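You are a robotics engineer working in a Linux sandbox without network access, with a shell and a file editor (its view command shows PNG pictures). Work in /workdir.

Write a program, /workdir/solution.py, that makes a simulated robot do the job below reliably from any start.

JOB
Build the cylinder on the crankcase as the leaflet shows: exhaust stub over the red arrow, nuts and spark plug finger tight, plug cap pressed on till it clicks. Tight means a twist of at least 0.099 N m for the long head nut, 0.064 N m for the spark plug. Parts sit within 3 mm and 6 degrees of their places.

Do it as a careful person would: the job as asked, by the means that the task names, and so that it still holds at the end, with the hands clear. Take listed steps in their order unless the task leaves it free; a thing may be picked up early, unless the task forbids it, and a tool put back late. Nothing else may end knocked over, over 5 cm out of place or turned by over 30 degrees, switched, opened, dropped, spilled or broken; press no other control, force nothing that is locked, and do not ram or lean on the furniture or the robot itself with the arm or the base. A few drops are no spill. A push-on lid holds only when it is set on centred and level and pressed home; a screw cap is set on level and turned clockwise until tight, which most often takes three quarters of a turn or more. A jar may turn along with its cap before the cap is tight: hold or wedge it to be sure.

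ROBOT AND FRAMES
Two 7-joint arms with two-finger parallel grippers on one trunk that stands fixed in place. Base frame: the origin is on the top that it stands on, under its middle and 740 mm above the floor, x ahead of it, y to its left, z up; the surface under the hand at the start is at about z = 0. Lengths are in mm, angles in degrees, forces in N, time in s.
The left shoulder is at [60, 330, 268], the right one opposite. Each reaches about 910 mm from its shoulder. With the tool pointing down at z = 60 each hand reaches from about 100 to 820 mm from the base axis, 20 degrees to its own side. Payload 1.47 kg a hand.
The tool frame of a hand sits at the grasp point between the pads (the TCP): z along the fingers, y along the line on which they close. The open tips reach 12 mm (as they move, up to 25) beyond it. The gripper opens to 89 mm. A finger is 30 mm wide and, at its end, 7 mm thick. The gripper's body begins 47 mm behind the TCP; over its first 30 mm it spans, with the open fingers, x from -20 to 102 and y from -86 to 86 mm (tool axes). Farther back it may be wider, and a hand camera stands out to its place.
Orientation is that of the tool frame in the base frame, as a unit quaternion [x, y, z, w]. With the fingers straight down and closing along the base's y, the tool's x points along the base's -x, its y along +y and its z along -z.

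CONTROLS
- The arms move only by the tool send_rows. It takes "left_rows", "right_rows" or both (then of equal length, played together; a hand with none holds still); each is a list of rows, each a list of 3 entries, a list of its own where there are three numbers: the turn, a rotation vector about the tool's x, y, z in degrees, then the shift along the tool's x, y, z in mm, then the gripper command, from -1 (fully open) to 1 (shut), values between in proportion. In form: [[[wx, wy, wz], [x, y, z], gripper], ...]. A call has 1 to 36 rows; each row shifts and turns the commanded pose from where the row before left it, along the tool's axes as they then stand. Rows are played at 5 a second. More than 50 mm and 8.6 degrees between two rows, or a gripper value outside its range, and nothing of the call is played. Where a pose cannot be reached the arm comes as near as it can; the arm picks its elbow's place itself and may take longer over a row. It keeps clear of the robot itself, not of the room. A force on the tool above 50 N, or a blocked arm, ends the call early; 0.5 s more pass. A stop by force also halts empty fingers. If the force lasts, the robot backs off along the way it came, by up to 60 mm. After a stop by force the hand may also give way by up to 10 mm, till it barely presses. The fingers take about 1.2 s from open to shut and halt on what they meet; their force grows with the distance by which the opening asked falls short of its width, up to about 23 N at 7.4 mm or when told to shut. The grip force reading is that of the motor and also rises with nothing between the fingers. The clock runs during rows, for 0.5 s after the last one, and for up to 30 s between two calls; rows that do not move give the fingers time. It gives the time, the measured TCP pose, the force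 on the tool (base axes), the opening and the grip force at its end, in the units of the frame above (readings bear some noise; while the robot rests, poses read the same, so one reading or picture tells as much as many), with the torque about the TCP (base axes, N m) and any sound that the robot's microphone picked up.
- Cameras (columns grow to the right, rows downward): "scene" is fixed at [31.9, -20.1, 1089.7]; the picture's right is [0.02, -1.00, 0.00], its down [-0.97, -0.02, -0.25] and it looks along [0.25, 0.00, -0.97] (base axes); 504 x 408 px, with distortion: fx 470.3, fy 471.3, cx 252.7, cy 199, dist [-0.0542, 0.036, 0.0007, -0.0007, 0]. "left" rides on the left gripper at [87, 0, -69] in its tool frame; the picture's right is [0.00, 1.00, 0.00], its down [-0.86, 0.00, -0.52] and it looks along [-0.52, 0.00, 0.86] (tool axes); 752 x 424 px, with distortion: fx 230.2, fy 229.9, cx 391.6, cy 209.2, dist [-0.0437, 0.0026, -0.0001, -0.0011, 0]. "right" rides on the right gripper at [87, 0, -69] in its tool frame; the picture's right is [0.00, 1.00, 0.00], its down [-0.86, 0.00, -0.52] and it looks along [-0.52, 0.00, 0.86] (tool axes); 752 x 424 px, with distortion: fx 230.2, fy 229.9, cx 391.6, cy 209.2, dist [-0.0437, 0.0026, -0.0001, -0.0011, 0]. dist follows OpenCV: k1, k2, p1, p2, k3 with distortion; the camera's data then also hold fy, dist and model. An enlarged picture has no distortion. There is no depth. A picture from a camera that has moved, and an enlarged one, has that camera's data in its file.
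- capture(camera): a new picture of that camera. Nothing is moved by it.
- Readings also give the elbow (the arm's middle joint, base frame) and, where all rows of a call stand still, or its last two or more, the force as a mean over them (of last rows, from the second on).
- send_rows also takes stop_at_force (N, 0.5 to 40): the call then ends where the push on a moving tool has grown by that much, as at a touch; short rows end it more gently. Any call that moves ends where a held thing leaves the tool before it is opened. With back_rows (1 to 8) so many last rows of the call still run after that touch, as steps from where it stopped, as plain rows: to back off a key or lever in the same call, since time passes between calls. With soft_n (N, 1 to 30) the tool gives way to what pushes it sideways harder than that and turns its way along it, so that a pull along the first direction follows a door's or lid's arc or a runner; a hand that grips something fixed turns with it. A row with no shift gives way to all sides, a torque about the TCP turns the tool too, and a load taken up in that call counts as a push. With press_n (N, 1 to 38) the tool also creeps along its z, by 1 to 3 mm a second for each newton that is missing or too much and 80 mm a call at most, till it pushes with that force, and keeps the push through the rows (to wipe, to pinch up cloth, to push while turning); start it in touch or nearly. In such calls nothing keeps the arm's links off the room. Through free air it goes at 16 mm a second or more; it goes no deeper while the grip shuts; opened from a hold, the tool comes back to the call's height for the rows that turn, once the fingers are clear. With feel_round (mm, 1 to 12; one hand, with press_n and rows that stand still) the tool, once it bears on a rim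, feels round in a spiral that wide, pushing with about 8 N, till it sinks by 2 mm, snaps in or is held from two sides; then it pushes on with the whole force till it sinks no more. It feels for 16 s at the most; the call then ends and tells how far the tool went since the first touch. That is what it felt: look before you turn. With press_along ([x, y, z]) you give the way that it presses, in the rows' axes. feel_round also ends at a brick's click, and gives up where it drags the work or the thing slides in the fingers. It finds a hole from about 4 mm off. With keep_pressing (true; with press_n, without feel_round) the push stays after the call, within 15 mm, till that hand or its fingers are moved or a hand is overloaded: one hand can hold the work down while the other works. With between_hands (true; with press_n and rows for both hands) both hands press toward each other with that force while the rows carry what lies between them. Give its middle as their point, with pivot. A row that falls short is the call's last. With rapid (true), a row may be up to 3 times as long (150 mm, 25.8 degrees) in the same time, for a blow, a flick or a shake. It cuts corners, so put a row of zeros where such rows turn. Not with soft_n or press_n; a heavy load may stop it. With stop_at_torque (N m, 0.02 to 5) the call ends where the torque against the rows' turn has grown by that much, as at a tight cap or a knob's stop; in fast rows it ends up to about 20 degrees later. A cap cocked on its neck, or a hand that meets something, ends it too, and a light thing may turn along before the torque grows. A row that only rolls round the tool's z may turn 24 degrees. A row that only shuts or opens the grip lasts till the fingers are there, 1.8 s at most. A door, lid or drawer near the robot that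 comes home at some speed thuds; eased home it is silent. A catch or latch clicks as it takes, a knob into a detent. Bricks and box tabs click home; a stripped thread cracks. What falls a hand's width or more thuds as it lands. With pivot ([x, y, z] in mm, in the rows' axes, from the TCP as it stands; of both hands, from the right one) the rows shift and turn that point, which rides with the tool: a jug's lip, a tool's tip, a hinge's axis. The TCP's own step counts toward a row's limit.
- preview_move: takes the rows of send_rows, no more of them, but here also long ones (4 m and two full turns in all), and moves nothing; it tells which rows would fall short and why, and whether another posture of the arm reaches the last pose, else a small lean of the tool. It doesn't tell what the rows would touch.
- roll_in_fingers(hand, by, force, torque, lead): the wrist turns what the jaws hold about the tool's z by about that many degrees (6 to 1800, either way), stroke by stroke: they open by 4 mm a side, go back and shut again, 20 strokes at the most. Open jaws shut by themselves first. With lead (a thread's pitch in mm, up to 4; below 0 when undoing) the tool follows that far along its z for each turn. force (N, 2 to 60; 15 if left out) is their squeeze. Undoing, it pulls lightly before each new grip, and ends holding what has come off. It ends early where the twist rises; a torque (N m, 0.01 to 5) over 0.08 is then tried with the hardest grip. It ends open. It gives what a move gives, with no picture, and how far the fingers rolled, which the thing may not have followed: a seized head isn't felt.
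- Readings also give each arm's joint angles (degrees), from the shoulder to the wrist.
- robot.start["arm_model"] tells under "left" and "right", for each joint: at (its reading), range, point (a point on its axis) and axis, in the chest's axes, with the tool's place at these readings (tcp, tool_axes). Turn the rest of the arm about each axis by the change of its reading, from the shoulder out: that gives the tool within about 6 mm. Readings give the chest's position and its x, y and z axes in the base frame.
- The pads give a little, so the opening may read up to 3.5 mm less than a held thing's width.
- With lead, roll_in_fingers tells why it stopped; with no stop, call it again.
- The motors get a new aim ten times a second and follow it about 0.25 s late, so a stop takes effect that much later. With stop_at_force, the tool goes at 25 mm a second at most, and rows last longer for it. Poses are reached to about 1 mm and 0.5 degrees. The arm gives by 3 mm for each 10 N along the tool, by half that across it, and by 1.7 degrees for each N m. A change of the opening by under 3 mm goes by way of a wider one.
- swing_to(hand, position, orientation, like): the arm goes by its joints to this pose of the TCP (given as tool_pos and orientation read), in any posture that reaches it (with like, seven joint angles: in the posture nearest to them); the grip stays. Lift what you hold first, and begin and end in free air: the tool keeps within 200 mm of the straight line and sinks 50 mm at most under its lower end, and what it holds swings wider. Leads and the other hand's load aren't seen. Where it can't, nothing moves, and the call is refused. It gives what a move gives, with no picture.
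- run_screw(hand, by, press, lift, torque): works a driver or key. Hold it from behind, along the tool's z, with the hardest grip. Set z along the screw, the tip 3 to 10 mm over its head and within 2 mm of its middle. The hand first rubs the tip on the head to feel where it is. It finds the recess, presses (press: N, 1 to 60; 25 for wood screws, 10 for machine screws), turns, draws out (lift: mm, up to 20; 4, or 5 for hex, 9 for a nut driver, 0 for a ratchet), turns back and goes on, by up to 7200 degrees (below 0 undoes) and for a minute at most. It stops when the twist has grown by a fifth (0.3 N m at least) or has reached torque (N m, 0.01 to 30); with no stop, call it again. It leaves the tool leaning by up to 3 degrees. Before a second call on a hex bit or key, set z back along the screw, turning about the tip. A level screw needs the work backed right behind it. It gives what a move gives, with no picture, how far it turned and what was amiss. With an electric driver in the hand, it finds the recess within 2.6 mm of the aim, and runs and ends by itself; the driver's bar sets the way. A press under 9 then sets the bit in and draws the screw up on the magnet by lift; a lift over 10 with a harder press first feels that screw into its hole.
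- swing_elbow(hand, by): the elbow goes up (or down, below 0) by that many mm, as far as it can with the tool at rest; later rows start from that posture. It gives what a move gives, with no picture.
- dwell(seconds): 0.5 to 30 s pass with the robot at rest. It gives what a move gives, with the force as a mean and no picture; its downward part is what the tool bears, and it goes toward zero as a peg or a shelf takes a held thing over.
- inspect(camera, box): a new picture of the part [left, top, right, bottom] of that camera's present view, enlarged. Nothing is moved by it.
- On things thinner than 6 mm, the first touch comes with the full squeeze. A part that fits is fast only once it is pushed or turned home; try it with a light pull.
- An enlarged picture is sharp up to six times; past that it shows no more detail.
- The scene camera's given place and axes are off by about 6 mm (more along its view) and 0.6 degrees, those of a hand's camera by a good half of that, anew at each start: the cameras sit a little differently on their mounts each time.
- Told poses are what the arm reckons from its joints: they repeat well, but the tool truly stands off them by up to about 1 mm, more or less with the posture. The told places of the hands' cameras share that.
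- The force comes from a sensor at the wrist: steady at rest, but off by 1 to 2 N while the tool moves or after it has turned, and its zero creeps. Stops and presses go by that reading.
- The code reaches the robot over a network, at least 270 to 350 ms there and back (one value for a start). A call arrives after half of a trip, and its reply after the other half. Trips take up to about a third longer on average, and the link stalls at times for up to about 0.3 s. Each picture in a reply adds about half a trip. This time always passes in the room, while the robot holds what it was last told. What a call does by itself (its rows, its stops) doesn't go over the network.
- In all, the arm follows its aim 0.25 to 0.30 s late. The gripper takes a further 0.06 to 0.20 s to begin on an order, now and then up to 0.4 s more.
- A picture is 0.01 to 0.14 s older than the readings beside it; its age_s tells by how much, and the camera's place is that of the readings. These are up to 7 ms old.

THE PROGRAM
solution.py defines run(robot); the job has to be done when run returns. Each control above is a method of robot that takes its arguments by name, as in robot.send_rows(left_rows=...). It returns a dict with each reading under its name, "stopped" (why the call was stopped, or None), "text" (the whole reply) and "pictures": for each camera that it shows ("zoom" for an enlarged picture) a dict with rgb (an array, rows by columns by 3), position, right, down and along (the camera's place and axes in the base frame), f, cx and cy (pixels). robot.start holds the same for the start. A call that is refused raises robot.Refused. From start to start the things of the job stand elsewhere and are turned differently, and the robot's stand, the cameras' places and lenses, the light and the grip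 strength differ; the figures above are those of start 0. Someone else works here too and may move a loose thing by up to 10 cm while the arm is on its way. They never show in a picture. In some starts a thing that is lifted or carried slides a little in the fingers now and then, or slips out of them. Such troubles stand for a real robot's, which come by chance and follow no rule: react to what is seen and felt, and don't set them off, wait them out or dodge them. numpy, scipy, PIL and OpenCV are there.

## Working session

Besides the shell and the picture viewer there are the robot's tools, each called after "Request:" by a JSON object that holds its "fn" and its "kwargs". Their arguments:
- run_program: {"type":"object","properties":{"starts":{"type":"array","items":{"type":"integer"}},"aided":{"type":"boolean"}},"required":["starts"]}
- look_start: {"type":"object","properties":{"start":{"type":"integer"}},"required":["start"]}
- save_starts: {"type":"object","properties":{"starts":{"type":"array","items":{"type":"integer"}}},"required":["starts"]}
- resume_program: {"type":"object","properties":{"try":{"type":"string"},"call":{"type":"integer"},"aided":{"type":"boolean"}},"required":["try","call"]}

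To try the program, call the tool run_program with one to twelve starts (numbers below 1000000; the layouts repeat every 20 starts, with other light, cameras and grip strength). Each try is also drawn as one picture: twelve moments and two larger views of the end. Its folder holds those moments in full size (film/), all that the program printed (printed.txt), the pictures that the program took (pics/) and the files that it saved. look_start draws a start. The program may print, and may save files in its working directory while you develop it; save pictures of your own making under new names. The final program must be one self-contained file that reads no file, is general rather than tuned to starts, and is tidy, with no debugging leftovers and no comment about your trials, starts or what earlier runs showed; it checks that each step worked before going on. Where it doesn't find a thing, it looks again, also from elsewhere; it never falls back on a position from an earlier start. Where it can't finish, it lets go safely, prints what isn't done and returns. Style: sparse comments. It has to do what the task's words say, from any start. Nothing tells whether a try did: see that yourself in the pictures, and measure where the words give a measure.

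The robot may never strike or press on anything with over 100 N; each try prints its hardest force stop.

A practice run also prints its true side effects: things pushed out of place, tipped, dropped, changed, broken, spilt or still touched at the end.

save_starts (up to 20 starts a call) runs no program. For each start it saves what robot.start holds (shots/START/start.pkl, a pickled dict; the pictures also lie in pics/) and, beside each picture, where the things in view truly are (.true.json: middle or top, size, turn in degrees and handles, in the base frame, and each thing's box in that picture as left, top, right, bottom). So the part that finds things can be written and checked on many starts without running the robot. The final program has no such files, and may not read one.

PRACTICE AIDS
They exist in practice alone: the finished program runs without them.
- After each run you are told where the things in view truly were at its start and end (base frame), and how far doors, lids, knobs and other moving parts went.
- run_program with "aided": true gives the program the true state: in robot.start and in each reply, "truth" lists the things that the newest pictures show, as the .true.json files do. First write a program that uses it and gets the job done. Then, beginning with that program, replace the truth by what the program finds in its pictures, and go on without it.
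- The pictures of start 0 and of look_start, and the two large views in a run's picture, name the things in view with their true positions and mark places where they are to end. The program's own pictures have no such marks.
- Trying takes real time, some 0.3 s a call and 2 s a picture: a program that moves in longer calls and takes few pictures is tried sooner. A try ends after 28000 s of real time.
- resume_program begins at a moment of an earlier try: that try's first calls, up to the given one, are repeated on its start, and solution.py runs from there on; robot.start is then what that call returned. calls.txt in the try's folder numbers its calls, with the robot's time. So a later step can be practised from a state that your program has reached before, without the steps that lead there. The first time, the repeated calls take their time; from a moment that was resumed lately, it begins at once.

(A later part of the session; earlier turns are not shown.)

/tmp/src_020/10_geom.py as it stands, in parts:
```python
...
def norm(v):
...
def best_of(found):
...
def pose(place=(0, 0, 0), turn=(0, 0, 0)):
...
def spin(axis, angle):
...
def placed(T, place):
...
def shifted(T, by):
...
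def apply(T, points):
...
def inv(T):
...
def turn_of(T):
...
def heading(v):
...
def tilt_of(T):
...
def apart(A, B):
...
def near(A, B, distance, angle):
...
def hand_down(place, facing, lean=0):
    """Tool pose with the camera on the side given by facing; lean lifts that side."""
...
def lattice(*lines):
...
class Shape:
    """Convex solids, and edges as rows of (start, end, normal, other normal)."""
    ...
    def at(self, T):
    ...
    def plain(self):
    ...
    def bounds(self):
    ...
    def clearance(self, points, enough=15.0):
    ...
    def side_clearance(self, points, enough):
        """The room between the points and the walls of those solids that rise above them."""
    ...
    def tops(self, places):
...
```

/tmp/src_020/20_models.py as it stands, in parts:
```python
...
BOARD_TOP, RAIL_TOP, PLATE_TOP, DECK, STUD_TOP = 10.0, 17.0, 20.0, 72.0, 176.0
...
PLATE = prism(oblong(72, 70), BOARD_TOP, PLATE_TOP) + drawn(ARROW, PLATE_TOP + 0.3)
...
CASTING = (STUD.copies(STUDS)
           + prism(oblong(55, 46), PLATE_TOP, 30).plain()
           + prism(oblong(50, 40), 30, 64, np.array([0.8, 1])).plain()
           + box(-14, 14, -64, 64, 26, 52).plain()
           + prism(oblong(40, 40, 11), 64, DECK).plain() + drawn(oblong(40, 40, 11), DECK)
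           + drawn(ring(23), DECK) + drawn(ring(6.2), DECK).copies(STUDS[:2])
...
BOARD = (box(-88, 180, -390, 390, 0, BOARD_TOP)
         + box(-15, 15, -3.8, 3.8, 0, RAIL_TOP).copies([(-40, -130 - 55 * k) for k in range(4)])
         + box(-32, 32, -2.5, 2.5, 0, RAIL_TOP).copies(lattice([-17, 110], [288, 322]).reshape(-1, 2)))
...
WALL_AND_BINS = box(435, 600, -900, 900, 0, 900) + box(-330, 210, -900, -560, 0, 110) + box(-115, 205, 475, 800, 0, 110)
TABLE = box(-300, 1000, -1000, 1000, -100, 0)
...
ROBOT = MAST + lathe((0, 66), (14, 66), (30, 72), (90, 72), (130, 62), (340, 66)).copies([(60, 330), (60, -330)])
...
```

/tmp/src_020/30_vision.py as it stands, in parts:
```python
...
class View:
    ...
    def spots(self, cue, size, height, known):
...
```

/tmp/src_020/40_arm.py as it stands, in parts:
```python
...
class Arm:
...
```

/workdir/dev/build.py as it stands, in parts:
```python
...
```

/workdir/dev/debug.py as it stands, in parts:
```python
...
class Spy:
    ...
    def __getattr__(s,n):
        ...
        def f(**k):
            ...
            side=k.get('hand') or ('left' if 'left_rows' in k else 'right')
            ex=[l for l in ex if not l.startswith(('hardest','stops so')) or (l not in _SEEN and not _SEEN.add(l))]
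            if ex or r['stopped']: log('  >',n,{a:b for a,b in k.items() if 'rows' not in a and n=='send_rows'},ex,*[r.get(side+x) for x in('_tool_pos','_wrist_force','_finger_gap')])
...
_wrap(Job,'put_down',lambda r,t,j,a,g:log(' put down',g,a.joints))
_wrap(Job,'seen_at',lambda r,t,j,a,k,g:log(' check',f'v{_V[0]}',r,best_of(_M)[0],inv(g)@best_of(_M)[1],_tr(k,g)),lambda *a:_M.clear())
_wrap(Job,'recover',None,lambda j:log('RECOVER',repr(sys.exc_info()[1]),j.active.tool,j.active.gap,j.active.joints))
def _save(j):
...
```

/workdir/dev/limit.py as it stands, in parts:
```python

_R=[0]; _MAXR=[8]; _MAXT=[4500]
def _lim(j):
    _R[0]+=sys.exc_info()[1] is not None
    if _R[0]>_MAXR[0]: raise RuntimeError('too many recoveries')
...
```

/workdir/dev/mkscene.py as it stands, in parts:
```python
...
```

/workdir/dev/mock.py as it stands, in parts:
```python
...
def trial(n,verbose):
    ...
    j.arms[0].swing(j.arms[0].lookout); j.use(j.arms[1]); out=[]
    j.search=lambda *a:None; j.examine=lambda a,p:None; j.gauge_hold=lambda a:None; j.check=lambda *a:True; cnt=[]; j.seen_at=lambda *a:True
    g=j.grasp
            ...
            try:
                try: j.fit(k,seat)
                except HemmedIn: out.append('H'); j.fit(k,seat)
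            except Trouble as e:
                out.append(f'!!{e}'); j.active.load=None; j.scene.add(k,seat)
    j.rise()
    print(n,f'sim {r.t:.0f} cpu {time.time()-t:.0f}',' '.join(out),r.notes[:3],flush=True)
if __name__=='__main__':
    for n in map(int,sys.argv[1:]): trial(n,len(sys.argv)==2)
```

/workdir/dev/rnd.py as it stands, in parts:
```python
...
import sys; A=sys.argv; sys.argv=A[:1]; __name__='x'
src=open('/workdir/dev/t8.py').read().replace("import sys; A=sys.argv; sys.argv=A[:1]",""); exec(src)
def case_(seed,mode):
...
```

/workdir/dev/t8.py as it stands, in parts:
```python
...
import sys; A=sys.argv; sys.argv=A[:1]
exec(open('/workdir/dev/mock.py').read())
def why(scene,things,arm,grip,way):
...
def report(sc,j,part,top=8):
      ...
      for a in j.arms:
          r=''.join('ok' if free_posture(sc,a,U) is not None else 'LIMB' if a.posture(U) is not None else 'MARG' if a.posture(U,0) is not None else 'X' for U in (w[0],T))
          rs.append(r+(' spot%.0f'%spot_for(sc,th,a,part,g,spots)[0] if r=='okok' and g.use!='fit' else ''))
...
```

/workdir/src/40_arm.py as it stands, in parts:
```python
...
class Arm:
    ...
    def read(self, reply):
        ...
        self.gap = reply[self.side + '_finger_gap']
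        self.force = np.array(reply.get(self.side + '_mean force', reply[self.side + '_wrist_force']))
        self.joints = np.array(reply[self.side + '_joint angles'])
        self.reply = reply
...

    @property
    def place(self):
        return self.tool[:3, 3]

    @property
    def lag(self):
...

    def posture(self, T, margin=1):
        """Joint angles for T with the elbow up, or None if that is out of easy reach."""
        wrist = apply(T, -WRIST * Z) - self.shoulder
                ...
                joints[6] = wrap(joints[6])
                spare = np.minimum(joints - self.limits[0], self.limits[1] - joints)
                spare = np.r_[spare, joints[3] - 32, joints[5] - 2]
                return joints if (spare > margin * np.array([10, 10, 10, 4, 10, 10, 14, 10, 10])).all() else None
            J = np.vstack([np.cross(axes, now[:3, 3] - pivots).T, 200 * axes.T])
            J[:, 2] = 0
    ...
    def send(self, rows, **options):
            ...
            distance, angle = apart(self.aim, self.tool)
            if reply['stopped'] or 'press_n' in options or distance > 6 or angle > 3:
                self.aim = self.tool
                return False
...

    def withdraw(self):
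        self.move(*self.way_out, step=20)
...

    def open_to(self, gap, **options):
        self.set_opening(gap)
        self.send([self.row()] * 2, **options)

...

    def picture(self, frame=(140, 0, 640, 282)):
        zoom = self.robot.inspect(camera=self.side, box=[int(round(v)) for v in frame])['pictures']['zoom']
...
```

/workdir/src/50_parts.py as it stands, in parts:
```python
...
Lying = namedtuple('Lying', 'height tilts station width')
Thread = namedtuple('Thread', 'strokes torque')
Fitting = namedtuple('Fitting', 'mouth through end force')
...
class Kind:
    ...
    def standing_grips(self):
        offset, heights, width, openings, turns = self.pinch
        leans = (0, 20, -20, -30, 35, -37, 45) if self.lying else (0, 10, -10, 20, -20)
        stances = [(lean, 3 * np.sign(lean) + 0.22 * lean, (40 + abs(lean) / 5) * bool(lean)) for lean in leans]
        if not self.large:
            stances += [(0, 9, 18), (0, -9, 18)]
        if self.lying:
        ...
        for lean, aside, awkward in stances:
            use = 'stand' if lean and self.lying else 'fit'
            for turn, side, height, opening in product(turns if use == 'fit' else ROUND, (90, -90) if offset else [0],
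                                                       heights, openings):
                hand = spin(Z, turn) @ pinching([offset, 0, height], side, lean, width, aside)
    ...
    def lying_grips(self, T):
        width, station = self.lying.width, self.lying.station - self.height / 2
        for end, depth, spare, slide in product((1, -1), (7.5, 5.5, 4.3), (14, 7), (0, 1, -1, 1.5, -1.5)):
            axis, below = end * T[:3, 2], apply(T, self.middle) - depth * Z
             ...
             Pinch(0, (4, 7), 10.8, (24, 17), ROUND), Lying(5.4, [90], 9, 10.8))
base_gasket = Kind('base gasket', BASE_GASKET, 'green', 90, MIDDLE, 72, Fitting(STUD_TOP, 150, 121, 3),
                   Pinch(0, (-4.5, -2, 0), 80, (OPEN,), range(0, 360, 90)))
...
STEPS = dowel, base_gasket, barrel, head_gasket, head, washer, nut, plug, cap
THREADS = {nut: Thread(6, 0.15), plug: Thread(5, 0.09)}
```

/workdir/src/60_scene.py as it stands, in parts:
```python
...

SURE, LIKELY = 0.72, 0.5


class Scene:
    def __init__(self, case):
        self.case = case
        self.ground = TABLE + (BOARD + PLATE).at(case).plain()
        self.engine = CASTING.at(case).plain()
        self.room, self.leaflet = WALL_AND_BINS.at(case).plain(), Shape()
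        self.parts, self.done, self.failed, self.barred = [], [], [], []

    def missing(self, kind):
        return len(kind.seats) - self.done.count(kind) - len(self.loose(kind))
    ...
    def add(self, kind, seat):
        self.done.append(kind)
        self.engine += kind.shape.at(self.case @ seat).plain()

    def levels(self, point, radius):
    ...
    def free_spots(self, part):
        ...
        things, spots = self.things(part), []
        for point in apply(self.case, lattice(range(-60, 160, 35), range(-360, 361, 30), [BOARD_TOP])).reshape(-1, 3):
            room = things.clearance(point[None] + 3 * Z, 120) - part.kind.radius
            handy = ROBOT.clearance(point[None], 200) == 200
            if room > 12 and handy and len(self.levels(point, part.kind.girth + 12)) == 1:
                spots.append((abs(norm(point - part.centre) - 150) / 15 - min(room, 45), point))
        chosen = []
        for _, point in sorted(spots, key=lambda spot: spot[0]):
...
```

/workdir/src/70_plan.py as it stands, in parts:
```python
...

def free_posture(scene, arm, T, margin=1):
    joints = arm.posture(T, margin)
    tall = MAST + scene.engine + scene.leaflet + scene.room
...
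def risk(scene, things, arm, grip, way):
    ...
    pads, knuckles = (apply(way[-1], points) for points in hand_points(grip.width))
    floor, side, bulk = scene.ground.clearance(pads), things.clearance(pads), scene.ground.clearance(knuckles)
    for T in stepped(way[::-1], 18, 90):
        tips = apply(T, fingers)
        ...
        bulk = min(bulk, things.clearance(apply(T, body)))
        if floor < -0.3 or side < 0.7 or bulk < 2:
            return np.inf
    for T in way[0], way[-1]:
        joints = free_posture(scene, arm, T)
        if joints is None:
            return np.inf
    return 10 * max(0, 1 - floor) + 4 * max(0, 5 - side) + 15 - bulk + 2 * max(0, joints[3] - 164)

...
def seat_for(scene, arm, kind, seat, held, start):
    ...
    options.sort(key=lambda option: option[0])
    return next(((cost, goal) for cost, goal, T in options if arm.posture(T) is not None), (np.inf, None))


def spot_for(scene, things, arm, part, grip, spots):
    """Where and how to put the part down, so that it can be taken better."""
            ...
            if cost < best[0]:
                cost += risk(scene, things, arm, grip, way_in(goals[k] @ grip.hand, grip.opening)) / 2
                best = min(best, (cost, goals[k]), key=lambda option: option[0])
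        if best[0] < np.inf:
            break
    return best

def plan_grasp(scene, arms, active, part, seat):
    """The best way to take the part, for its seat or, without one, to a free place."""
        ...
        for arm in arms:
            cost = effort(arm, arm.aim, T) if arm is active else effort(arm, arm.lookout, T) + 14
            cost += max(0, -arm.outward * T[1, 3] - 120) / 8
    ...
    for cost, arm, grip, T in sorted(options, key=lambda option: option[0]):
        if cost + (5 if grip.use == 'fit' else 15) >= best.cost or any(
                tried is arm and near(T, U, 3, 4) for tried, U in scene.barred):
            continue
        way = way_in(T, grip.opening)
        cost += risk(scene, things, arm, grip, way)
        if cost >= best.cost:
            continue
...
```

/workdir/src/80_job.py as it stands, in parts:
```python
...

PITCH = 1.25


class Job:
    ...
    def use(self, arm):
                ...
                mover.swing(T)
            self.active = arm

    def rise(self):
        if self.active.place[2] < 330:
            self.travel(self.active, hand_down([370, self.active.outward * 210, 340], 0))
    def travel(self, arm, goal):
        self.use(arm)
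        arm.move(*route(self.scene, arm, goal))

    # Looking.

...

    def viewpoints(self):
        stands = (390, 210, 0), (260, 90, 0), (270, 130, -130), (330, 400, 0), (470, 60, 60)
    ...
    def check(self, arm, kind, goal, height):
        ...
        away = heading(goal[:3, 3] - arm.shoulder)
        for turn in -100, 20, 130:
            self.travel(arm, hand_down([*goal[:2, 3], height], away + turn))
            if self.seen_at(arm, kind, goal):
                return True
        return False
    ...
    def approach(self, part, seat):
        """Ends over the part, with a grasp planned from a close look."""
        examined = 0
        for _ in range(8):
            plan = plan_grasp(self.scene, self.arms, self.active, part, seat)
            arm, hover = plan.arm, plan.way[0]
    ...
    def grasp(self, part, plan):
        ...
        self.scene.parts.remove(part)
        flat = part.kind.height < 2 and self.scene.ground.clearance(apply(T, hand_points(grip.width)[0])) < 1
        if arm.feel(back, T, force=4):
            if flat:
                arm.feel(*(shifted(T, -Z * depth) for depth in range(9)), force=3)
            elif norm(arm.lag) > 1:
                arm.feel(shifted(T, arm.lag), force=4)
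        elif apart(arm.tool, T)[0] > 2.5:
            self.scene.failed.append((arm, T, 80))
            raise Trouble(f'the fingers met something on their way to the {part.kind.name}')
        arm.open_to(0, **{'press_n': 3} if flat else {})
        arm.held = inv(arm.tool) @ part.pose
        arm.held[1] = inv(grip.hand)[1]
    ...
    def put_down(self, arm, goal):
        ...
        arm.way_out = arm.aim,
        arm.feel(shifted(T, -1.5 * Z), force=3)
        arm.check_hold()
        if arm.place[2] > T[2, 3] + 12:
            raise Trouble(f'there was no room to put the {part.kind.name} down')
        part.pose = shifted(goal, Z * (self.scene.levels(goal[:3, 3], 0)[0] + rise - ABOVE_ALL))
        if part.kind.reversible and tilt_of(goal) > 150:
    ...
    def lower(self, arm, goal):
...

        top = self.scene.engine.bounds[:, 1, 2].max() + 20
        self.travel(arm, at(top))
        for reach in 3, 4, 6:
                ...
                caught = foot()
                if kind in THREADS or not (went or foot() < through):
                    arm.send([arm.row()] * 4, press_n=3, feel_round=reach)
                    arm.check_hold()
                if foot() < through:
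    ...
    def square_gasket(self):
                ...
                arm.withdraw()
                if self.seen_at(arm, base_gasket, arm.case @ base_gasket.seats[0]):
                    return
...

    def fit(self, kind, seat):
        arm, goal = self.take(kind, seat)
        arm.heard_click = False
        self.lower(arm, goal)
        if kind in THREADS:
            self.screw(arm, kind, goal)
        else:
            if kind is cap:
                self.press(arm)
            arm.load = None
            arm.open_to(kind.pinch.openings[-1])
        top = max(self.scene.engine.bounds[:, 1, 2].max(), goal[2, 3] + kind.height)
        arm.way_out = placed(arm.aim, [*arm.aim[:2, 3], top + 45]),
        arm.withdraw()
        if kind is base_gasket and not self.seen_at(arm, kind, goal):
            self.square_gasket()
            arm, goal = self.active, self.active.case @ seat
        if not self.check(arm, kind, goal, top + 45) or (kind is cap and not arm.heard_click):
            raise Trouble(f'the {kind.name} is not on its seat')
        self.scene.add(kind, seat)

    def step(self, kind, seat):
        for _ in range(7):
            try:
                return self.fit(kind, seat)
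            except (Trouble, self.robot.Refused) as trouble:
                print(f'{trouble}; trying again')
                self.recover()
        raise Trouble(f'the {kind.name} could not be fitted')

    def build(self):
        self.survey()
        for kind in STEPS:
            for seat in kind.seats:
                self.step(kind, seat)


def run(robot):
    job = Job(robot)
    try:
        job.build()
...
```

```bash
cd /workdir && cat > /tmp/e.py <<'E'
exec(open('dev/ed.py').read())
# ---- arm
sub('40','''    def posture(self, T, margin=1):
        """Joint angles for T with the elbow up, or None if that is out of easy reach."""''','''    def ease(self, joints):
        """One where all joints are well off their limits, zero where one is at its limit."""
        spare = np.r_[np.minimum(joints - self.limits[0], self.limits[1] - joints), joints[3] - 32, joints[5] - 2]
        return min(1, *spare / [10, 10, 10, 4, 10, 10, 14, 10, 10])

    def posture(self, T, ease=0):
        """Joint angles for T with the elbow up, or None if that is out of reach."""''',
'''                spare = np.minimum(joints - self.limits[0], self.limits[1] - joints)
                spare = np.r_[spare, joints[3] - 32, joints[5] - 2]
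                return joints if (spare > margin * np.array([10, 10, 10, 4, 10, 10, 14, 10, 10])).all() else None
''','''                return joints if self.ease(joints) >= ease else None
''',
'''            if reply['stopped'] or 'press_n' in options or distance > 6 or angle > 3:
''','''            if reply['stopped'] or 'out of reach' in reply['text'] or 'press_n' in options or distance > 6 or angle > 3:
''',
'''    def picture(self''','''    def raise_elbow(self):
        upright = self.posture(self.aim)
        sag = 0 if upright is None else (self.forward(upright)[1] - self.forward(self.joints)[1])[3, 2]
        if sag > 25:
            self.read(self.robot.swing_elbow(hand=self.side, by=float(sag)))

    def picture(self''',
'''    def withdraw(self):''','''    def push(self, rows, force, **options):
        self.send([self.row()] * rows, press_n=force, press_along=(-self.aim[2, :3]).tolist(), **options)

    def withdraw(self):''',
'''    def open_to(self, gap, **options):
        self.set_opening(gap)
        self.send([self.row()] * 2, **options)''','''    def open_to(self, gap):
        self.set_opening(gap)
        self.send([self.row()] * 2)''',
'''        self.force = np.array(reply.get(self.side + '_mean force', reply[self.side + '_wrist_force']))
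''','')
# ---- parts
sub('50','''else (0, 10, -10, 20, -20)''','''else (0, 10, -10, 20, -20, 28, -28, 38)''',
'''            stances += [(0, 9, 18), (0, -9, 18)]''','''            stances += [(0, 9, 18), (0, -9, 18), (0, 12, 25), (0, -12, 25)]''',
'''            use = 'stand' if lean and self.lying else 'fit'
            for turn, side, height, opening in product(turns if use == 'fit' else ROUND, (90, -90) if offset else [0],
                                                       heights, openings):''',
'''            use = 'stand' if abs(lean) > (0 if self.lying else 28) else 'fit'
            for turn, side, height, opening in product(ROUND if lean and self.lying else turns,
                                                       (90, -90) if offset else [0], heights, openings):''',
'''(0, 1, -1, 1.5, -1.5)):''','''(0, 1, -1, 1.5, -1.5, 2, -2)):''',
'''Thread(5, 0.09)''','''Thread(5, 0.1)''')
# ---- scene
sub('60','''        self.case = case
        self.ground = TABLE + (BOARD + PLATE).at(case).plain()
        self.engine = CASTING.at(case).plain()
        self.room, self.leaflet = WALL_AND_BINS.at(case).plain(), Shape()
        self.parts, self.done, self.failed, self.barred = [], [], [], []
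''','''        self.room, self.leaflet, self.built = WALL_AND_BINS.at(case).plain(), Shape(), CASTING
        self.parts, self.done, self.failed, self.barred = [], [], [], []
        self.case = self.ground = self.engine = None
        self.anchor(case)

    def anchor(self, case):
        self.case = case
        self.ground = TABLE + (BOARD + PLATE).at(case).plain()
        self.engine = self.built.at(case).plain()
''','''        self.engine += kind.shape.at(self.case @ seat).plain()
''','''        self.built += (kind.shape if kind.large else kind.shape.plain()).at(seat)
        self.anchor(self.case)
''')
# ---- plan
sub('70','''def free_posture(scene, arm, T, margin=1):
    joints = arm.posture(T, margin)''','''def free_posture(scene, arm, T, ease=1):
    joints = arm.posture(T, ease)''',
'''    floor, side, bulk = scene.ground.clearance(pads), things.clearance(pads), scene.ground.clearance(knuckles)
''','''    floor, bulk = scene.ground.clearance(pads), scene.ground.clearance(knuckles)
    side, strain = min(things.clearance(pads), scene.ground.side_clearance(pads, 6)), 0
''','''        joints = free_posture(scene, arm, T)
        if joints is None:
            return np.inf
    return 10 * max(0, 1 - floor) + 4 * max(0, 5 - side) + 15 - bulk + 2 * max(0, joints[3] - 164)''',
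'''        joints = free_posture(scene, arm, T, 0.2)
        if joints is None:
            return np.inf
        strain = max(strain, 60 * (1 - arm.ease(joints)) + 2 * max(0, joints[3] - 164))
    return 10 * max(0, 1 - floor) + 4 * max(0, 5 - side) + 15 - bulk + strain''',
'''if arm.posture(T) is not None), (np.inf, None))''','''if arm.posture(T, 1) is not None), (np.inf, None))''',
'''def plan_grasp(scene, arms, active, part, seat):''','''def plan_grasp(scene, arms, active, part, seat, changeover):''',
'''effort(arm, arm.lookout, T) + 14''','''effort(arm, arm.lookout, T) + changeover''',
'''        if cost + (5 if grip.use == 'fit' else 15) >= best.cost or any(
                tried is arm and near(T, U, 3, 4) for tried, U in scene.barred):
            continue
''','''        if cost + (5 if grip.use == 'fit' else 15) >= best.cost:
            continue
        barred = [U for tried, U in scene.barred if tried is arm and norm((T - U)[:3, 3]) < 30]
        if any(near(T, U, 3, 4) for U in barred):
            continue
''','''        cost += risk(scene, things, arm, grip, way)
''','''        cost += risk(scene, things, arm, grip, way) + min(40, 5 * len(barred))
''')
# ---- job
sub('80','''            self.active = arm
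''','''            self.active = arm
            if arm.case is not None:
                self.scene.anchor(arm.case)
''',
'''    def viewpoints(self):''','''    def relocate(self, arm):
        """The board lies loose, so the crankcase may have been nudged."""
        scene = self.scene
        self.travel(arm, hand_down(apply(arm.case, 280 * Z), heading(arm.case[:3, 3] - arm.shoulder)))
        view, shape = arm.look(apply(arm.case, 105 * Z), 105), PLATE + scene.built
        score, T = locate(view, shape, [arm.case @ spin(Z, yaw) for yaw in (0, 3, -3)], 16, 2)
        if score > max(0.3, match(view, shape, arm.case) + 0.1):
            for other in self.arms:
                other.case = T @ inv(scene.case) @ other.case
            scene.anchor(T)

    def viewpoints(self):''',
'''        examined = 0
        for _ in range(8):
            plan = plan_grasp(self.scene, self.arms, self.active, part, seat)''','''        examined, changeover = 0, 14
        for _ in range(10):
            plan = plan_grasp(self.scene, self.arms, self.active, part, seat, changeover)''',
'''                examined = 0
                continue''','''                examined, changeover = 0, 2 * changeover
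                continue''',
'''        arm.move(*route(self.scene, arm, goal))
''','''        arm.move(*route(self.scene, arm, goal))
        arm.raise_elbow()
''',
'''        arm.feel(shifted(T, -1.5 * Z), force=3)
        arm.check_hold()
        if arm.place[2] > T[2, 3] + 12:
            raise Trouble(f'there was no room to put the {part.kind.name} down')
''','''        for force in 3, 10:
            if arm.place[2] > T[2, 3] + 6:
                arm.feel(shifted(T, -1.5 * Z), force=force)
        arm.check_hold()
''',
'''                if kind in THREADS or not (went or foot() < through):
                    arm.send([arm.row()] * 4, press_n=3, feel_round=reach)
''','''                if kind is base_gasket and foot() > through:
                    offset = arm.lag
                    continue
                if kind in THREADS or not (went or foot() < through):
                    arm.push(4, 3, feel_round=reach)
''')
E
python3 /tmp/e.py; grep -n "side_clearance" -A12 src/10*.py | head -40; W=200 sh dev/o.sh 60 92 95;  W=200 sh dev/o.sh 69 81 100 | head -8
```

```text
181:    def side_clearance(self, points, enough):
182-        """The room between the points and the walls of those solids that rise above them."""
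183-        for top, (_, normals, offsets) in zip(self.bounds[:, 1, 2], self.solids):
184-            low = points[points[:, 2] < top - 0.5]
185-            enough = (low @ normals[:-2].T - offsets[:-2]).max(1).min(initial=enough)
186-        return enough
187-
188-    def tops(self, places):
189-        tops = np.zeros(len(places))
190-        for top, (_, normals, offsets) in zip(self.bounds[:, 1, 2], self.solids):
191-            inside = (np.c_[places, np.full(len(places), top - 0.01)] @ normals.T <= offsets).all(1)
192-            tops[inside] = np.maximum(tops[inside], top)
193-        return tops
[92 210s] hold v35 [75. 75.] [2.1 0.8 -0.6] [-0.2 -0.1 0.3] 80.2 T[0.8 0.1 0.9] y0 t0
[94 215s] > {F3} [10: touch] [247.5 -8.3 180.5] [-0.4 0.1 0.0] 80.2
[95 229s] > {press_n: 3 feel_round: 3} [the right tool went since the first touch: [-0.9 -0.1 -16.4] stops so far: 1 the hardest at 50 N 4: the force on the tool passed its limit at 50 N (the readings
[81 176s] lowered [0.1 -0.4 120.3] y-0 t0.6 [59.6 2. -3.1 131.8 1.4 46.1 -34.3]
[84 180s] check v31 True 0.8 [-0.1 0.8 0.3] y1 t0.3 T[0.4 1.9 0.5] y1 t0
[85 180s] check v32 False 0.79 [-0. 0.8 0.7] y1 t1.6 T[0.4 1.9 0.5] y1 t0
[87 184s] check v33 True 0.89 [-0.1 0.8 0.1] y1 t0.8 T[0.4 1.9 0.5] y1 t0
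[87 184s] == barrel real 314
[87 184s] plan right fit 7.17 [451. 161.4 78.7] y14 open 42 -> [299.6 9.1 141.7] y-0
[89 189s] rec barrel v34 [443.7 190.5 43. ] 0.83 [445. 188.1 10. ] y14 t0.0 T[-0.3 0.8 -0. ] y14 t0
[91 193s] rec barrel v35 [445. 188.1 43. ] 0.91 [443.8 188.2 10. ] y14 t0.0 T[1. 0.7 -0. ] y14 t0
```

```bash
cd /workdir && cat > /tmp/e.py <<'E'
exec(open('dev/ed.py').read())
sub('50','Fitting(STUD_TOP, 150, 121, 3)','Fitting(STUD_TOP, 150, 121, 3.5)')
sub('60','''        self.case = self.ground = self.engine = None
''','''        self.case = self.ground = self.engine = None
        self.margin = MARGIN
''','''SURE, LIKELY = 0.72, 0.5
''','''SURE, LIKELY = 0.72, 0.5
MARGIN = 0.7
''')
sub('70','side < 0.7 or bulk < 2:','side < scene.margin or bulk < scene.margin + 1.3:')
sub('80','''        flat = part.kind.height < 2 and self.scene.ground.clearance(apply(T, hand_points(grip.width)[0])) < 1
''','''        tips = apply(T, [[0, way * (grip.opening / 2 + 3), tip_reach(grip.width)] for way in (1, -1)])
        flat = part.kind.height < 2 and min(tips[:, 2] - self.scene.ground.tops(tips[:, :2])) < 1
''','''        elif apart(arm.tool, T)[0] > 2.5:
''','''        elif apart(arm.tool, T)[0] > (5.5 if part.kind.lying else 2.5):
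''','''        arm.open_to(0, **{'press_n': 3} if flat else {})
''','''        if flat:
            arm.set_opening(0)
            arm.push(2, 3)
        else:
            arm.open_to(0)
''','''            except HemmedIn:
                if any(other.tries < part.tries for other in self.scene.loose(kind)) or not self.make_room(part):
                    raise
                continue
''','''            except HemmedIn:
                if any(other.tries < part.tries for other in self.scene.loose(kind)):
                    raise
                if self.make_room(part):
                    continue
                self.scene.margin, self.scene.barred = max(-1.5, self.scene.margin - 0.8), []
                raise
''')
put('80','seen_at','''
    def seen_at(self, arm, kind, seat, play=0):
        """Whether the part shows on its seat, or no more than play above it."""
        goal = arm.case @ seat
        view = arm.look(apply(goal, kind.middle), kind.radius + 12)
        view.cover += self.scene.engine
        slack = kind.slack(FREE if kind.large else (1, 1, 0.001, 0.001, 0.001, 30))
        yaws = range(0, 60, 15) if kind.period == 60 else [0]
        guesses = [goal @ pose(Z * lift, Z * yaw) for yaw in yaws for lift in range(0, play + 1, 2)]
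        score, T = locate(view, kind.shape, guesses, 1, 1, slack, 2)
        marks = kind.skin if kind.large else kind.middle[None]
        miss = np.linalg.norm(apply(T, marks) - apply(goal, marks), axis=1).max()
        return score > kind.likely - 0.15 and miss < play + (2.5 if kind.large else 2)
''')
put('80','check','''
    def check(self, arm, kind, seat, play=0):
        place = self.over(kind, seat)
        for turn in None, -100, 20, 130:
            if turn is not None:
                self.travel(arm, hand_down(place, heading(place - arm.shoulder) + turn))
            if norm(arm.place - place) < 150 and self.seen_at(arm, kind, seat, play):
                return True
        return False

    def over(self, kind, seat):
        top = max(self.scene.top, seat[2, 3] + kind.height)
        return apply(self.scene.case, [*seat[:2, 3], top + 45])
''')
sub('60','''    def missing(self''','''    @property
    def top(self):
        return self.engine.bounds[:, 1, 2].max()

    def missing(self''')
sub('70','scene.engine.bounds[:, 1, 2].max() + 20','scene.top + 20')
sub('80','        top = self.scene.engine.bounds[:, 1, 2].max() + 20\n','        top = self.scene.top + 20\n',
'if self.seen_at(arm, base_gasket, arm.case @ base_gasket.seats[0]):','if self.seen_at(arm, base_gasket, base_gasket.seats[0]):')
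put('80','screw','''
    def spin_down(self, arm, kind, goal):
        """Runs the part most of the way down its thread, in long strokes."""
        axis, width = pose(goal[:3, 3]), kind.pinch.width
        first = 60 + (150 - arm.wound) % 60
        arm.move(*(axis @ pose(-Z * share, -Z * first * share) @ inv(axis) @ arm.aim
                   for share in np.linspace(0, 1, int(first / 8) + 2)[1:]))
        arm.load = None
        arm.set_opening(width + 8)
        height = max(goal[2, 3] + THREADS[kind].hold + tip_reach(width), arm.aim[2, 3] - 2)
        centred = hand_down([*goal[:2, 3], height], heading(arm.aim[:3, 0]))
        rows, back = [arm.row()] + arm.rows([centred], 4), 60 * round((arm.wound + 150) / 60)
        arm.way_out = shifted(centred, 45 * Z),
        for _ in range(THREADS[kind].strokes):
            rows += [arm.row(-Z * back / 13)] * 13
            arm.set_opening(0)
            arm.send(rows + [arm.row()])
            if abs(arm.gap - width) > 2.6:
                raise Trouble(f'the {kind.name} left its thread')
            if not arm.send([arm.row(Z * STROKE / 13, Z * PITCH * STROKE / 360 / 13)] * 13, stop_at_torque=0.09):
                break
            arm.set_opening(width + 8)
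            rows, back = [arm.row(), arm.row(shift=-Z * PITCH * STROKE / 360)], STROKE

    def tighten(self, arm, kind):
        """Turns the part until the wrist has felt the full twist twice in a row."""
        felt = 0
        for _ in range(6):
            reply = arm.read(self.robot.roll_in_fingers(hand=arm.side, by=1800, lead=PITCH,
                                                        torque=THREADS[kind].torque))
            arm.aim, arm.way_out = arm.tool, (shifted(arm.tool, 45 * Z),)
            arm.set_opening(arm.gap)
            felt = felt + 1 if 'torque asked' in (reply['stopped'] or '') else 0
            if felt == 2:
                return
        raise Trouble(f'the {kind.name} did not come tight')
''')
put('80','press','''
    def clicked(self):
        return any(arm.heard_click for arm in self.arms)

    def press_cap(self, arm):
        """Presses on the cap with the fingertips."""
        arm.open_to(0)
        arm.way_out = arm.aim,
        arm.feel(placed(arm.aim, apply(arm.case @ cap.seats[0], Z * (cap.height + tip_reach(0) - 3))), force=4)
        arm.push(12, 25)
        arm.withdraw()
        arm.open_to(40)
''')
put('80','fit','''
    def fit(self, kind, seat):
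        arm, goal = self.take(kind, seat)
        self.lower(arm, goal)
        if kind in THREADS:
            self.spin_down(arm, kind, goal)
            self.tighten(arm, kind)
            return
        for way in 8, 13:
            if kind is cap and not self.clicked():
                arm.send(arm.rows([shifted(arm.aim, -Z * depth) for depth in (way, way, way, 2)], 1.5))
        arm.load = None
        arm.open_to(kind.pinch.openings[-1])

    def resume(self, kind, seat):
        """After a mishap, goes on with a part that has stayed on its guide; tells whether there is one."""
        self.recover()
        self.relocate(self.active)
        self.search(lambda: self.scene.missing(kind) <= 0, self.viewpoints())
        arm = self.active
        if self.scene.missing(kind) <= 0 or not self.check(arm, kind, seat, play=8):
            return False
        if kind in THREADS:
            arm.open_to(kind.pinch.width + 12)
            arm.way_out = arm.aim,
            hold = apply(arm.case @ seat, Z * (THREADS[kind].hold + tip_reach(kind.pinch.width)))
            if not arm.feel(placed(arm.aim, hold), force=5):
                raise Trouble(f'the fingers met something on their way to the {kind.name}')
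            self.tighten(arm, kind)
        return True

    def finish(self, kind, seat):
        arm = self.active
        arm.way_out = placed(arm.aim, [*arm.aim[:2, 3], self.over(kind, seat)[2]]),
        arm.withdraw()
        if kind is cap and not self.clicked():
            self.press_cap(arm)
            if not self.clicked():
                raise Trouble('the plug cap did not click')
        if kind is base_gasket and not self.seen_at(arm, kind, seat):
            self.square_gasket()
        if not self.check(self.active, kind, seat):
            raise Trouble(f'the {kind.name} is not on its seat')
        self.scene.add(kind, seat)
''')
put('80','step','''
    def step(self, kind, seat):
        self.scene.margin = MARGIN
        for arm in self.arms:
            arm.heard_click = False
        for attempt in range(9):
            try:
                if not (attempt and self.resume(kind, seat)):
                    self.fit(kind, seat)
                self.finish(kind, seat)
                return
            except (Trouble, self.robot.Refused) as trouble:
                print(f'{trouble}; trying again')
        raise Trouble(f'the {kind.name} could not be fitted')
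''')
sub('80','PITCH = 1.25\n','PITCH, STROKE = 1.25, 300\n',
'''        for turn in None, -100, 20, 130:
            if turn is not None:
                self.travel(arm, hand_down(place, heading(place - arm.shoulder) + turn))
            if norm(arm.place - place) < 150 and self.seen_at(arm, kind, seat, play):
''','''        for turn in -100, 20, 130:
            self.travel(arm, hand_down(place, heading(place - arm.shoulder) + turn))
            if self.seen_at(arm, kind, seat, play):
''','''        if not self.check(self.active, kind, seat):''','''        if not (self.seen_at(self.active, kind, seat) or self.check(self.active, kind, seat)):''',
'''    def check(self, arm, kind, seat, play=0):
''','''    def check(self, arm, kind, seat, play=0):
        """Looks at the seat from three sides."""
''')
sub('50',"'strokes torque'","'hold strokes torque'",'Thread(6, 0.15)','Thread(11, 6, 0.15)','Thread(5, 0.1)','Thread(37, 5, 0.1)')
sub('dev/debug.py',"lambda r,t,j,a,k,g:log(' check',f'v{_V[0]}',r,best_of(_M)[0],inv(g)@best_of(_M)[1],_tr(k,g))","lambda r,t,j,a,k,g,*p:log(' check',f'v{_V[0]}',r,best_of(_M)[0],inv(a.case@g)@best_of(_M)[1],_tr(k,a.case@g))",
"_wrap(Job,'recover',None,lambda j:log('RECOVER',repr(sys.exc_info()[1]),j.active.tool,j.active.gap,j.active.joints))",
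"""_MSG=[None]; _print=print
def print(*a,**k):
    if not k: _MSG[0]=a[0]
    _print(*a,**k)
_wrap(Job,'recover',None,lambda j:log('RECOVER',_MSG[0],j.active.tool,j.active.gap,j.active.joints))
_wrap(Job,'relocate',lambda r,t,j,a:log(' relocate',f'v{_V[0]}',np.array([m[0]*100 for m in _M]).round(),best_of(_M)[1],_M[-1][1],f'{t:.1f}s'),lambda *a:_M.clear())""",
"ex=[l for l in ex if not l.startswith(('hardest'","ex+=[f\"by {k['by']:.0f} {r[side+'_joint angles']}\"] if n=='swing_elbow' else []\n            ex=[l for l in ex if not l.startswith(('hardest'")
sub('dev/limit.py','_R[0]+=sys.exc_info()[1] is not None','_R[0]+=1','_MAXR=[8]; _MAXT=[4500]','_MAXR=[12]; _MAXT=[5000]')
sub('dev/mock.py','''                try: j.fit(k,seat)
                except HemmedIn: out.append('H'); j.fit(k,seat)
''','''                j.scene.margin=MARGIN
                try: j.fit(k,seat)
                except HemmedIn: out.append('H'); j.fit(k,seat)
                j.finish(k,seat)
''')
sub('dev/t8.py',"'LIMB' if a.posture(U) is","'LIMB' if a.posture(U,1) is")
E
python3 /tmp/e.py; python3 dev/mkscene.py runs/020_start72; cat dev/all.sh; (python3 dev/mock.py 0 8 11 & python3 dev/mock.py 9 16 17; wait)
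```

```text
12 16
cd /workdir; (python3 dev/mock.py 0 1 2 3 4 5 6 7 8 9 > /tmp/m1.txt 2>&1 & python3 dev/mock.py 10 11 12 13 14 15 16 17 18 19 > /tmp/m2.txt 2>&1; wait; cat /tmp/m1.txt /tmp/m2.txt | sed 's/no hand can get at the/NOGRASP/g; s/wash://g; s/dowe:/d:/g; s/gask:/g:/g; s/nut:/n:/g')
0 sim 988 cpu 57 dowe:r8 dowe:r33 gask:r22 barr:r1 gask:l1 head:r5 wash:l10 wash:l17 wash:l23 wash:l30 nut:l0 nut:l27 nut:lstand30/52 nut:l0 nut:rstand24/30 nut:r2 plug:l1 cap:l7 []
9 sim 1011 cpu 69 dowe:r12 dowe:r8 gask:r28 barr:r5 gask:l1 head:l10 wash:l9 wash:l12 wash:l18 wash:l29 nut:l16 nut:r0 nut:rstand50/26 nut:r4 nut:rstand50/30 nut:r0 plug:r38 cap:rshift35/89 cap:rshift17/71 cap:rstand35/11 cap:r1 []
8 sim 955 cpu 52 dowe:r41 dowe:l9 gask:r22 barr:r1 gask:l1 head:r7 wash:l12 wash:l19 wash:l26 wash:l32 nut:l38 nut:l1 nut:l14 nut:rstand19/48 nut:r0 plug:r3 cap:r6 []
16 sim 1040 cpu 86 dowe:rstand37/61 dowe:r8 dowe:lstand24/92 dowe:l9 gask:r23 barr:r3 gask:l1 head:r5 wash:l18 wash:l24 wash:l30 wash:l35 nut:l9 nut:l8 nut:l51 nut:r0 plug:r3 cap:rshift0/86 cap:rstand30/0 cap:r14 []
11 sim 999 cpu 64 dowe:l30 dowe:l8 gask:r28 barr:r8 gask:l1 head:r13 wash:r8 wash:r17 wash:l18 wash:l28 nut:r28 nut:r3 nut:r6 nut:rshift18/103 nut:rstand30/33 nut:r0 plug:l20 cap:l13 []
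17 sim 1005 cpu 49 dowe:r8 dowe:l52 gask:r29 barr:r8 gask:l1 head:r11 wash:r8 wash:r17 wash:l17 wash:l23 nut:l0 nut:l1 nut:r6 nut:l27 plug:lshift0/73 plug:lstand30/2 plug:l2 cap:l0 []
```

```bash
cd /workdir && cat > /tmp/e.py <<'E'
exec(open('dev/ed.py').read())
sub('70','''                cost += risk(scene, things, arm, grip, way_in(goals[k] @ grip.hand, grip.opening)) / 2
                best = min(best, (cost, goals[k]), key=lambda option: option[0])
''','''                cost += risk(scene, things, arm, grip, way_in(goals[k] @ grip.hand, grip.opening)) / 2
            if cost < best[0] and (grip.use != 'shift' or can_stand_up(scene, things, arm, part.kind, goals[k])):
                best = cost, goals[k]
''','''def spot_for(''','''def can_stand_up(scene, things, arm, kind, T):
    return any(risk(scene, things, arm, grip, way_in(T @ grip.hand, grip.opening)) < 30
               for grip in kind.grips(T) if grip.use == 'stand' and grip.cost == 0 and tilt_of(T @ grip.hand) < 152)


def spot_for(''')
E
python3 /tmp/e.py; cat > dev/e6.py <<'E'

def _park(robot):
    job,arm=quick(robot,0); right=Arm(robot,'right') if not hasattr(robot,'job') else None
    for name,P in (('145',None),('160',hand_down([60-341*np.cos(np.radians(20)),-330-341*np.sin(np.radians(20)),540],-160)),('172',hand_down([60-338,-330-47,540],-172)),('120',hand_down([60-170,-330-295,540],-120))):
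        if P is not None and right:
            try: right.swing(P)
            except robot.Refused: continue
            log('parked',name,right.joints,robot.dwell(seconds=0.5)['right_elbow'])
        for facing in 0,180,-30:
            arm.set_opening(28); job.travel(arm,hand_down([330,-230,260],facing)); res=[]
            for z in 300,260,220,170,120,80,40:
                poses=[arm.aim]+[hand_down(p,facing) for p in([290,-305,z],[150,-305,z])]
                rows=[arm.row(turn_of(inv(A)@B),(inv(A)@B)[:3,3]) for A,B in zip(poses,poses[1:])]
                t=getattr(robot,'r',robot).preview_move(left_rows=rows)['text']; m=re.search(r'short by ([\d.]+)',t)
                res.append(f"{z}:{150+float(m[1]):.0f}{'o' if 'other arm' in t else 'b' if 'body' in t else '?'}" if m else f'{z}:ok')
            log('park',name,'facing',facing,*res,arm.joints)
def _down(job,arm):
    part=arm.load; grip=Grip(inv(arm.held),round(arm.width),min(OPEN,round(arm.width)+9),0,'stand')
    job.put_down(arm,spot_for(job.scene,job.scene.things(),arm,part,grip,job.scene.free_spots(part))[1]); return part
def _try(job,f,n=3):
    for _ in range(n):
        try: return f()
        except Trouble as e: print(e); job.recover()
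def _only(job,kind,xy):
    for p in job.scene.loose(kind): p.tries=9
    min(job.scene.loose(kind),key=lambda p:norm(p.centre[:2]-xy)).tries=0
def _flat(robot,job):
    for kind in base_gasket,head_gasket,washer:
        log('== flat',kind.name)
        part=_try(job,lambda:_down(job,job.take(kind,kind.seats[0])[0]))
        for _ in range(2):
            _only(job,kind,part.centre[:2])
            def go():
                arm,goal=job.take(kind,kind.seats[0]); job.gauge_hold(arm); return _down(job,arm)
            part=_try(job,go) or part
def _run(robot):
    n=robot.n if hasattr(robot,'notes') and isinstance(robot.notes,list) else layout_of(robot)
    if n==12: return _park(robot)
    if isinstance(getattr(robot,'notes'),list): job=quick(robot)[0]; job.arms=[job.arms[0],Arm(robot,'right')]; job.arms[1].case=job.scene.case
    else: job=Job(robot); job.survey()
    if n in (2,4,6): return _flat(robot,job)
    for kind,xy in {0:[(nut,(142,-271)),(washer,(210,-305))],11:[(nut,(198,-146))],9:[(cap,(0,0))],17:[(plug,(0,0)),(dowel,(204,-119))],16:[(dowel,(111,-265)),(cap,(0,0))],7:[(plug,(0,0)),(base_gasket,(0,0))],13:[(cap,(0,0))],8:[(washer,(210,-305))]}[n]:
        log('==',kind.name); _only(job,kind,xy)
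        def go():
            arm,goal=job.take(kind,kind.seats[0]); return _down(job,arm)
        _try(job,go)
    job.relocate(job.active)
E
sed -i "s/if not hasattr(robot,'job') else None/if not isinstance(robot.notes,list) else None/" dev/e6.py
(python3 dev/dry.py e6 12 2 0 11 9 4 & python3 dev/dry.py e6 17 16 7 13 8 6; wait) 2>&1 | tail -30
```

```text
12 ok 78 []
Traceback (most recent call last):
  File "/workdir/dev/dry.py", line 19, in <module>
    r=Mock(int(n)); r.n=int(n); _run(r); print(n,'ok',round(r.t),r.notes[:2])
                                ~~~~^^^
  File "<string>", line 41, in _run
  File "<string>", line 30, in _flat
  File "<string>", line 22, in _try
  File "<string>", line 30, in <lambda>
  File "<string>", line 19, in _down
  File "/workdir/src/80_job.py", line 246, in put_down
    part, T = arm.load, goal @ inv(arm.held)
                        ~~~~~^~~~~~~~~~~~~~~
ValueError: matmul: Input operand 0 does not have enough dimensions (has 0, gufunc core with signature (n?,k),(k,m?)->(n?,m?) requires 1)
17 ok 107 []
16 ok 130 []
Traceback (most recent call last):
  File "/workdir/dev/dry.py", line 19, in <module>
    r=Mock(int(n)); r.n=int(n); _run(r); print(n,'ok',round(r.t),r.notes[:2])
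                                ~~~~^^^
  File "<string>", line 46, in _run
  File "<string>", line 22, in _try
  File "<string>", line 45, in go
  File "<string>", line 19, in _down
  File "/workdir/src/80_job.py", line 246, in put_down
    part, T = arm.load, goal @ inv(arm.held)
                        ~~~~~^~~~~~~~~~~~~~~
ValueError: matmul: Input operand 0 does not have enough dimensions (has 0, gufunc core with signature (n?,k),(k,m?)->(n?,m?) requires 1)
```

```bash
cd /workdir && cat > /tmp/e.py <<'E'
exec(open('dev/ed.py').read())
sub('60','''        for point in apply(self.case, lattice(range(-60, 160, 35), range(-360, 361, 30), [BOARD_TOP])).reshape(-1, 3):
            room = things.clearance(point[None] + 3 * Z, 120) - part.kind.radius
            handy = ROBOT.clearance(point[None], 200) == 200
            if room > 12 and handy and len(self.levels(point, part.kind.girth + 12)) == 1:
                spots.append((abs(norm(point - part.centre) - 150) / 15 - min(room, 45), point))
''','''        for point in apply(self.case, lattice(range(-60, 300, 35), range(-360, 361, 30), [0])).reshape(-1, 3):
            point[2], *steps = self.levels(point, part.kind.girth + 12)
            room = things.clearance(point[None] + 3 * Z, 120) - part.kind.radius
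            if room > 12 and not steps and ROBOT.clearance(point[None], 200) == 200:
                remote = 20 * (point[2] != BOARD_TOP)
                spots.append((abs(norm(point - part.centre) - 150) / 15 + remote - min(room, 45), point))
''')
sub('dev/e6.py',"job.put_down(arm,spot_for(job.scene,job.scene.things(),arm,part,grip,job.scene.free_spots(part))[1]); return part","g=spot_for(job.scene,job.scene.things(),arm,part,grip,job.scene.free_spots(part))[1]\n    if g is None: print('NOSPOT',part.kind.name)\n    job.put_down(arm,part.pose if g is None else g); return part")
E
python3 /tmp/e.py; (python3 dev/dry.py e6 2 0 11 9 4 & python3 dev/dry.py e6 7 13 8 6; wait) 2>&1 | tail -30
```

```text
    view, shape = arm.look(apply(arm.case, 105 * Z), 105), PLATE + scene.built
                  ~~~~~~~~^^^^^^^^^^^^^^^^^^^^^^^^^^^^^^^
  File "/workdir/src/40_arm.py", line 255, in look
    return self.picture(np.r_[middle - half, middle + half])
           ~~~~~~~~~~~~^^^^^^^^^^^^^^^^^^^^^^^^^^^^^^^^^^^^^
  File "/workdir/src/40_arm.py", line 241, in picture
    zoom = self.robot.inspect(camera=self.side, box=[int(round(v)) for v in frame])['pictures']['zoom']
           ^^^^^^^^^^^^^^^^^^
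AttributeError: 'Mock' object has no attribute 'inspect'
2 ok 249 []
0 ok 85 []
no hand can get at the nut
no hand can get at the nut
no hand can get at the nut
11 ok 30 []
Traceback (most recent call last):
  File "/workdir/dev/dry.py", line 19, in <module>
    r=Mock(int(n)); r.n=int(n); _run(r); print(n,'ok',round(r.t),r.notes[:2])
                                ~~~~^^^
  File "<string>", line 49, in _run
  File "/workdir/src/80_job.py", line 86, in relocate
    view, shape = arm.look(apply(arm.case, 105 * Z), 105), PLATE + scene.built
                  ~~~~~~~~^^^^^^^^^^^^^^^^^^^^^^^^^^^^^^^
  File "/workdir/src/40_arm.py", line 255, in look
    return self.picture(np.r_[middle - half, middle + half])
           ~~~~~~~~~~~~^^^^^^^^^^^^^^^^^^^^^^^^^^^^^^^^^^^^^
  File "/workdir/src/40_arm.py", line 241, in picture
    zoom = self.robot.inspect(camera=self.side, box=[int(round(v)) for v in frame])['pictures']['zoom']
           ^^^^^^^^^^^^^^^^^^
AttributeError: 'Mock' object has no attribute 'inspect'
```

```bash
cd /workdir && sed -i 's/j.seen_at=lambda \*a:True$/j.seen_at=lambda *a:True; j.relocate=lambda a:None/' dev/dry.py; (python3 dev/mock.py 11 9 & python3 dev/t8.py 11 nut 198 -146; python3 dev/dry.py e6 9 4 7 13 8 6; wait) 2>&1 | tail -30
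```

```text
11 [ 196.78 -145.55    5.7 ] [ 0.72  0.69 -0.02]
stand [ 194. -148.   30.] face 44 lean -25 op 21.8 fl/side/edge/bulk [ 1.7 14.3  0.3  3.5] okok spotinf okok spotinf
shift [ 197. -146.   29.] face -136 lean 35 op 21.8 fl/side/edge/bulk [ 0.5 14.3  0.6  6.6] okLIMB XX
shift [ 187. -155.   25.] face 44 lean 0 op 21.8 fl/side/edge/bulk [ 0.8 14.3  1.8  0.1] okok spotinf MARGX
shift [ 187. -155.   25.] face -136 lean 0 op 21.8 fl/side/edge/bulk [ 0.8 14.3  1.8  0.1] okok spotinf MARGX
shift [ 192. -150.   30.] face 44 lean -18 op 21.8 fl/side/edge/bulk [ 1.7 14.3  0.7 13. ] okok spotinf okok spotinf
shift [ 192. -150.   30.] face -136 lean 18 op 21.8 fl/side/edge/bulk [ 1.7 14.3  0.7 13. ] okok spotinf MARGX
shift [ 186. -134.   25.] face 134 lean 0 op 27.0 fl/side/edge/bulk [ 0.5 14.3  0.7 13. ] okok spotinf MARGX
shift [ 186. -134.   25.] face -46 lean 0 op 27.0 fl/side/edge/bulk [ 0.5 14.3  0.7 13. ] okok spotinf MARGX
9 ok 92 []
NOSPOT head gasket
4 ok 238 []
7 ok 102 []
13 ok 85 []
8 ok 28 []
NOSPOT head gasket
NOSPOT head gasket
NOSPOT head gasket
6 ok 239 []
11 sim 877 cpu 446 dowe:l30 dowe:l8 gask:r28 barr:r8 gask:l1 head:r13 wash:r8 wash:r17 wash:l18 wash:l28 nut:r28 nut:r3 nut:r6 cap:l13 cap:l0 H !!no hand can get at the nut plug:l20 cap:l0 []
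9 sim 997 cpu 47 dowe:r12 dowe:r8 gask:r28 barr:r5 gask:l1 head:l10 wash:l9 wash:l12 wash:l18 wash:l29 nut:l16 nut:r0 nut:rstand50/25 nut:r4 nut:rstand35/30 nut:r0 plug:r38 cap:rshift35/81 cap:rstand29/3 cap:r0 []
```

```bash
cd /workdir && cat > /tmp/e.py <<'E'
exec(open('dev/ed.py').read())
put('70','can_stand_up','''
def can_stand_up(scene, things, arm, kind, T):
    width, point = kind.lying.width, apply(T, kind.lying.station * Z) - 4 * Z
    hand = pinching(point, heading(T[:3, 2]), -30, width, -15)
    return risk(scene, things, arm, Grip(None, width, width + 14, 0, 'stand'), way_in(hand, width + 14)) < 30
''')
E
python3 /tmp/e.py; (python3 dev/mock.py 11 9 & python3 dev/mock.py 16 17;  python3 dev/dry.py e6 11; wait) 2>&1 | tail -30; python3 dev/build.py debug xbase e6
```

```text
11 sim 1001 cpu 46 dowe:l30 dowe:l8 gask:r28 barr:r8 gask:l1 head:r13 wash:r8 wash:r17 wash:l18 wash:l28 nut:r28 nut:r3 nut:r6 nut:rshift18/108 nut:rstand35/17 nut:r0 plug:l20 cap:l13 []
16 sim 1040 cpu 58 dowe:rstand37/61 dowe:r8 dowe:lstand24/92 dowe:l9 gask:r23 barr:r3 gask:l1 head:r5 wash:l18 wash:l24 wash:l30 wash:l35 nut:l9 nut:l8 nut:l51 nut:r0 plug:r3 cap:rshift0/86 cap:rstand30/0 cap:r14 []
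9 sim 997 cpu 35 dowe:r12 dowe:r8 gask:r28 barr:r5 gask:l1 head:l10 wash:l9 wash:l12 wash:l18 wash:l29 nut:l16 nut:r0 nut:rstand50/25 nut:r4 nut:rstand35/30 nut:r0 plug:r38 cap:rshift35/81 cap:rstand29/3 cap:r0 []
17 sim 1005 cpu 37 dowe:r8 dowe:l52 gask:r29 barr:r8 gask:l1 head:r11 wash:r8 wash:r17 wash:l17 wash:l23 nut:l0 nut:l1 nut:r6 nut:l27 plug:lshift0/73 plug:lstand30/2 plug:l2 cap:l0 []
11 ok 78 []
1959 lines
```

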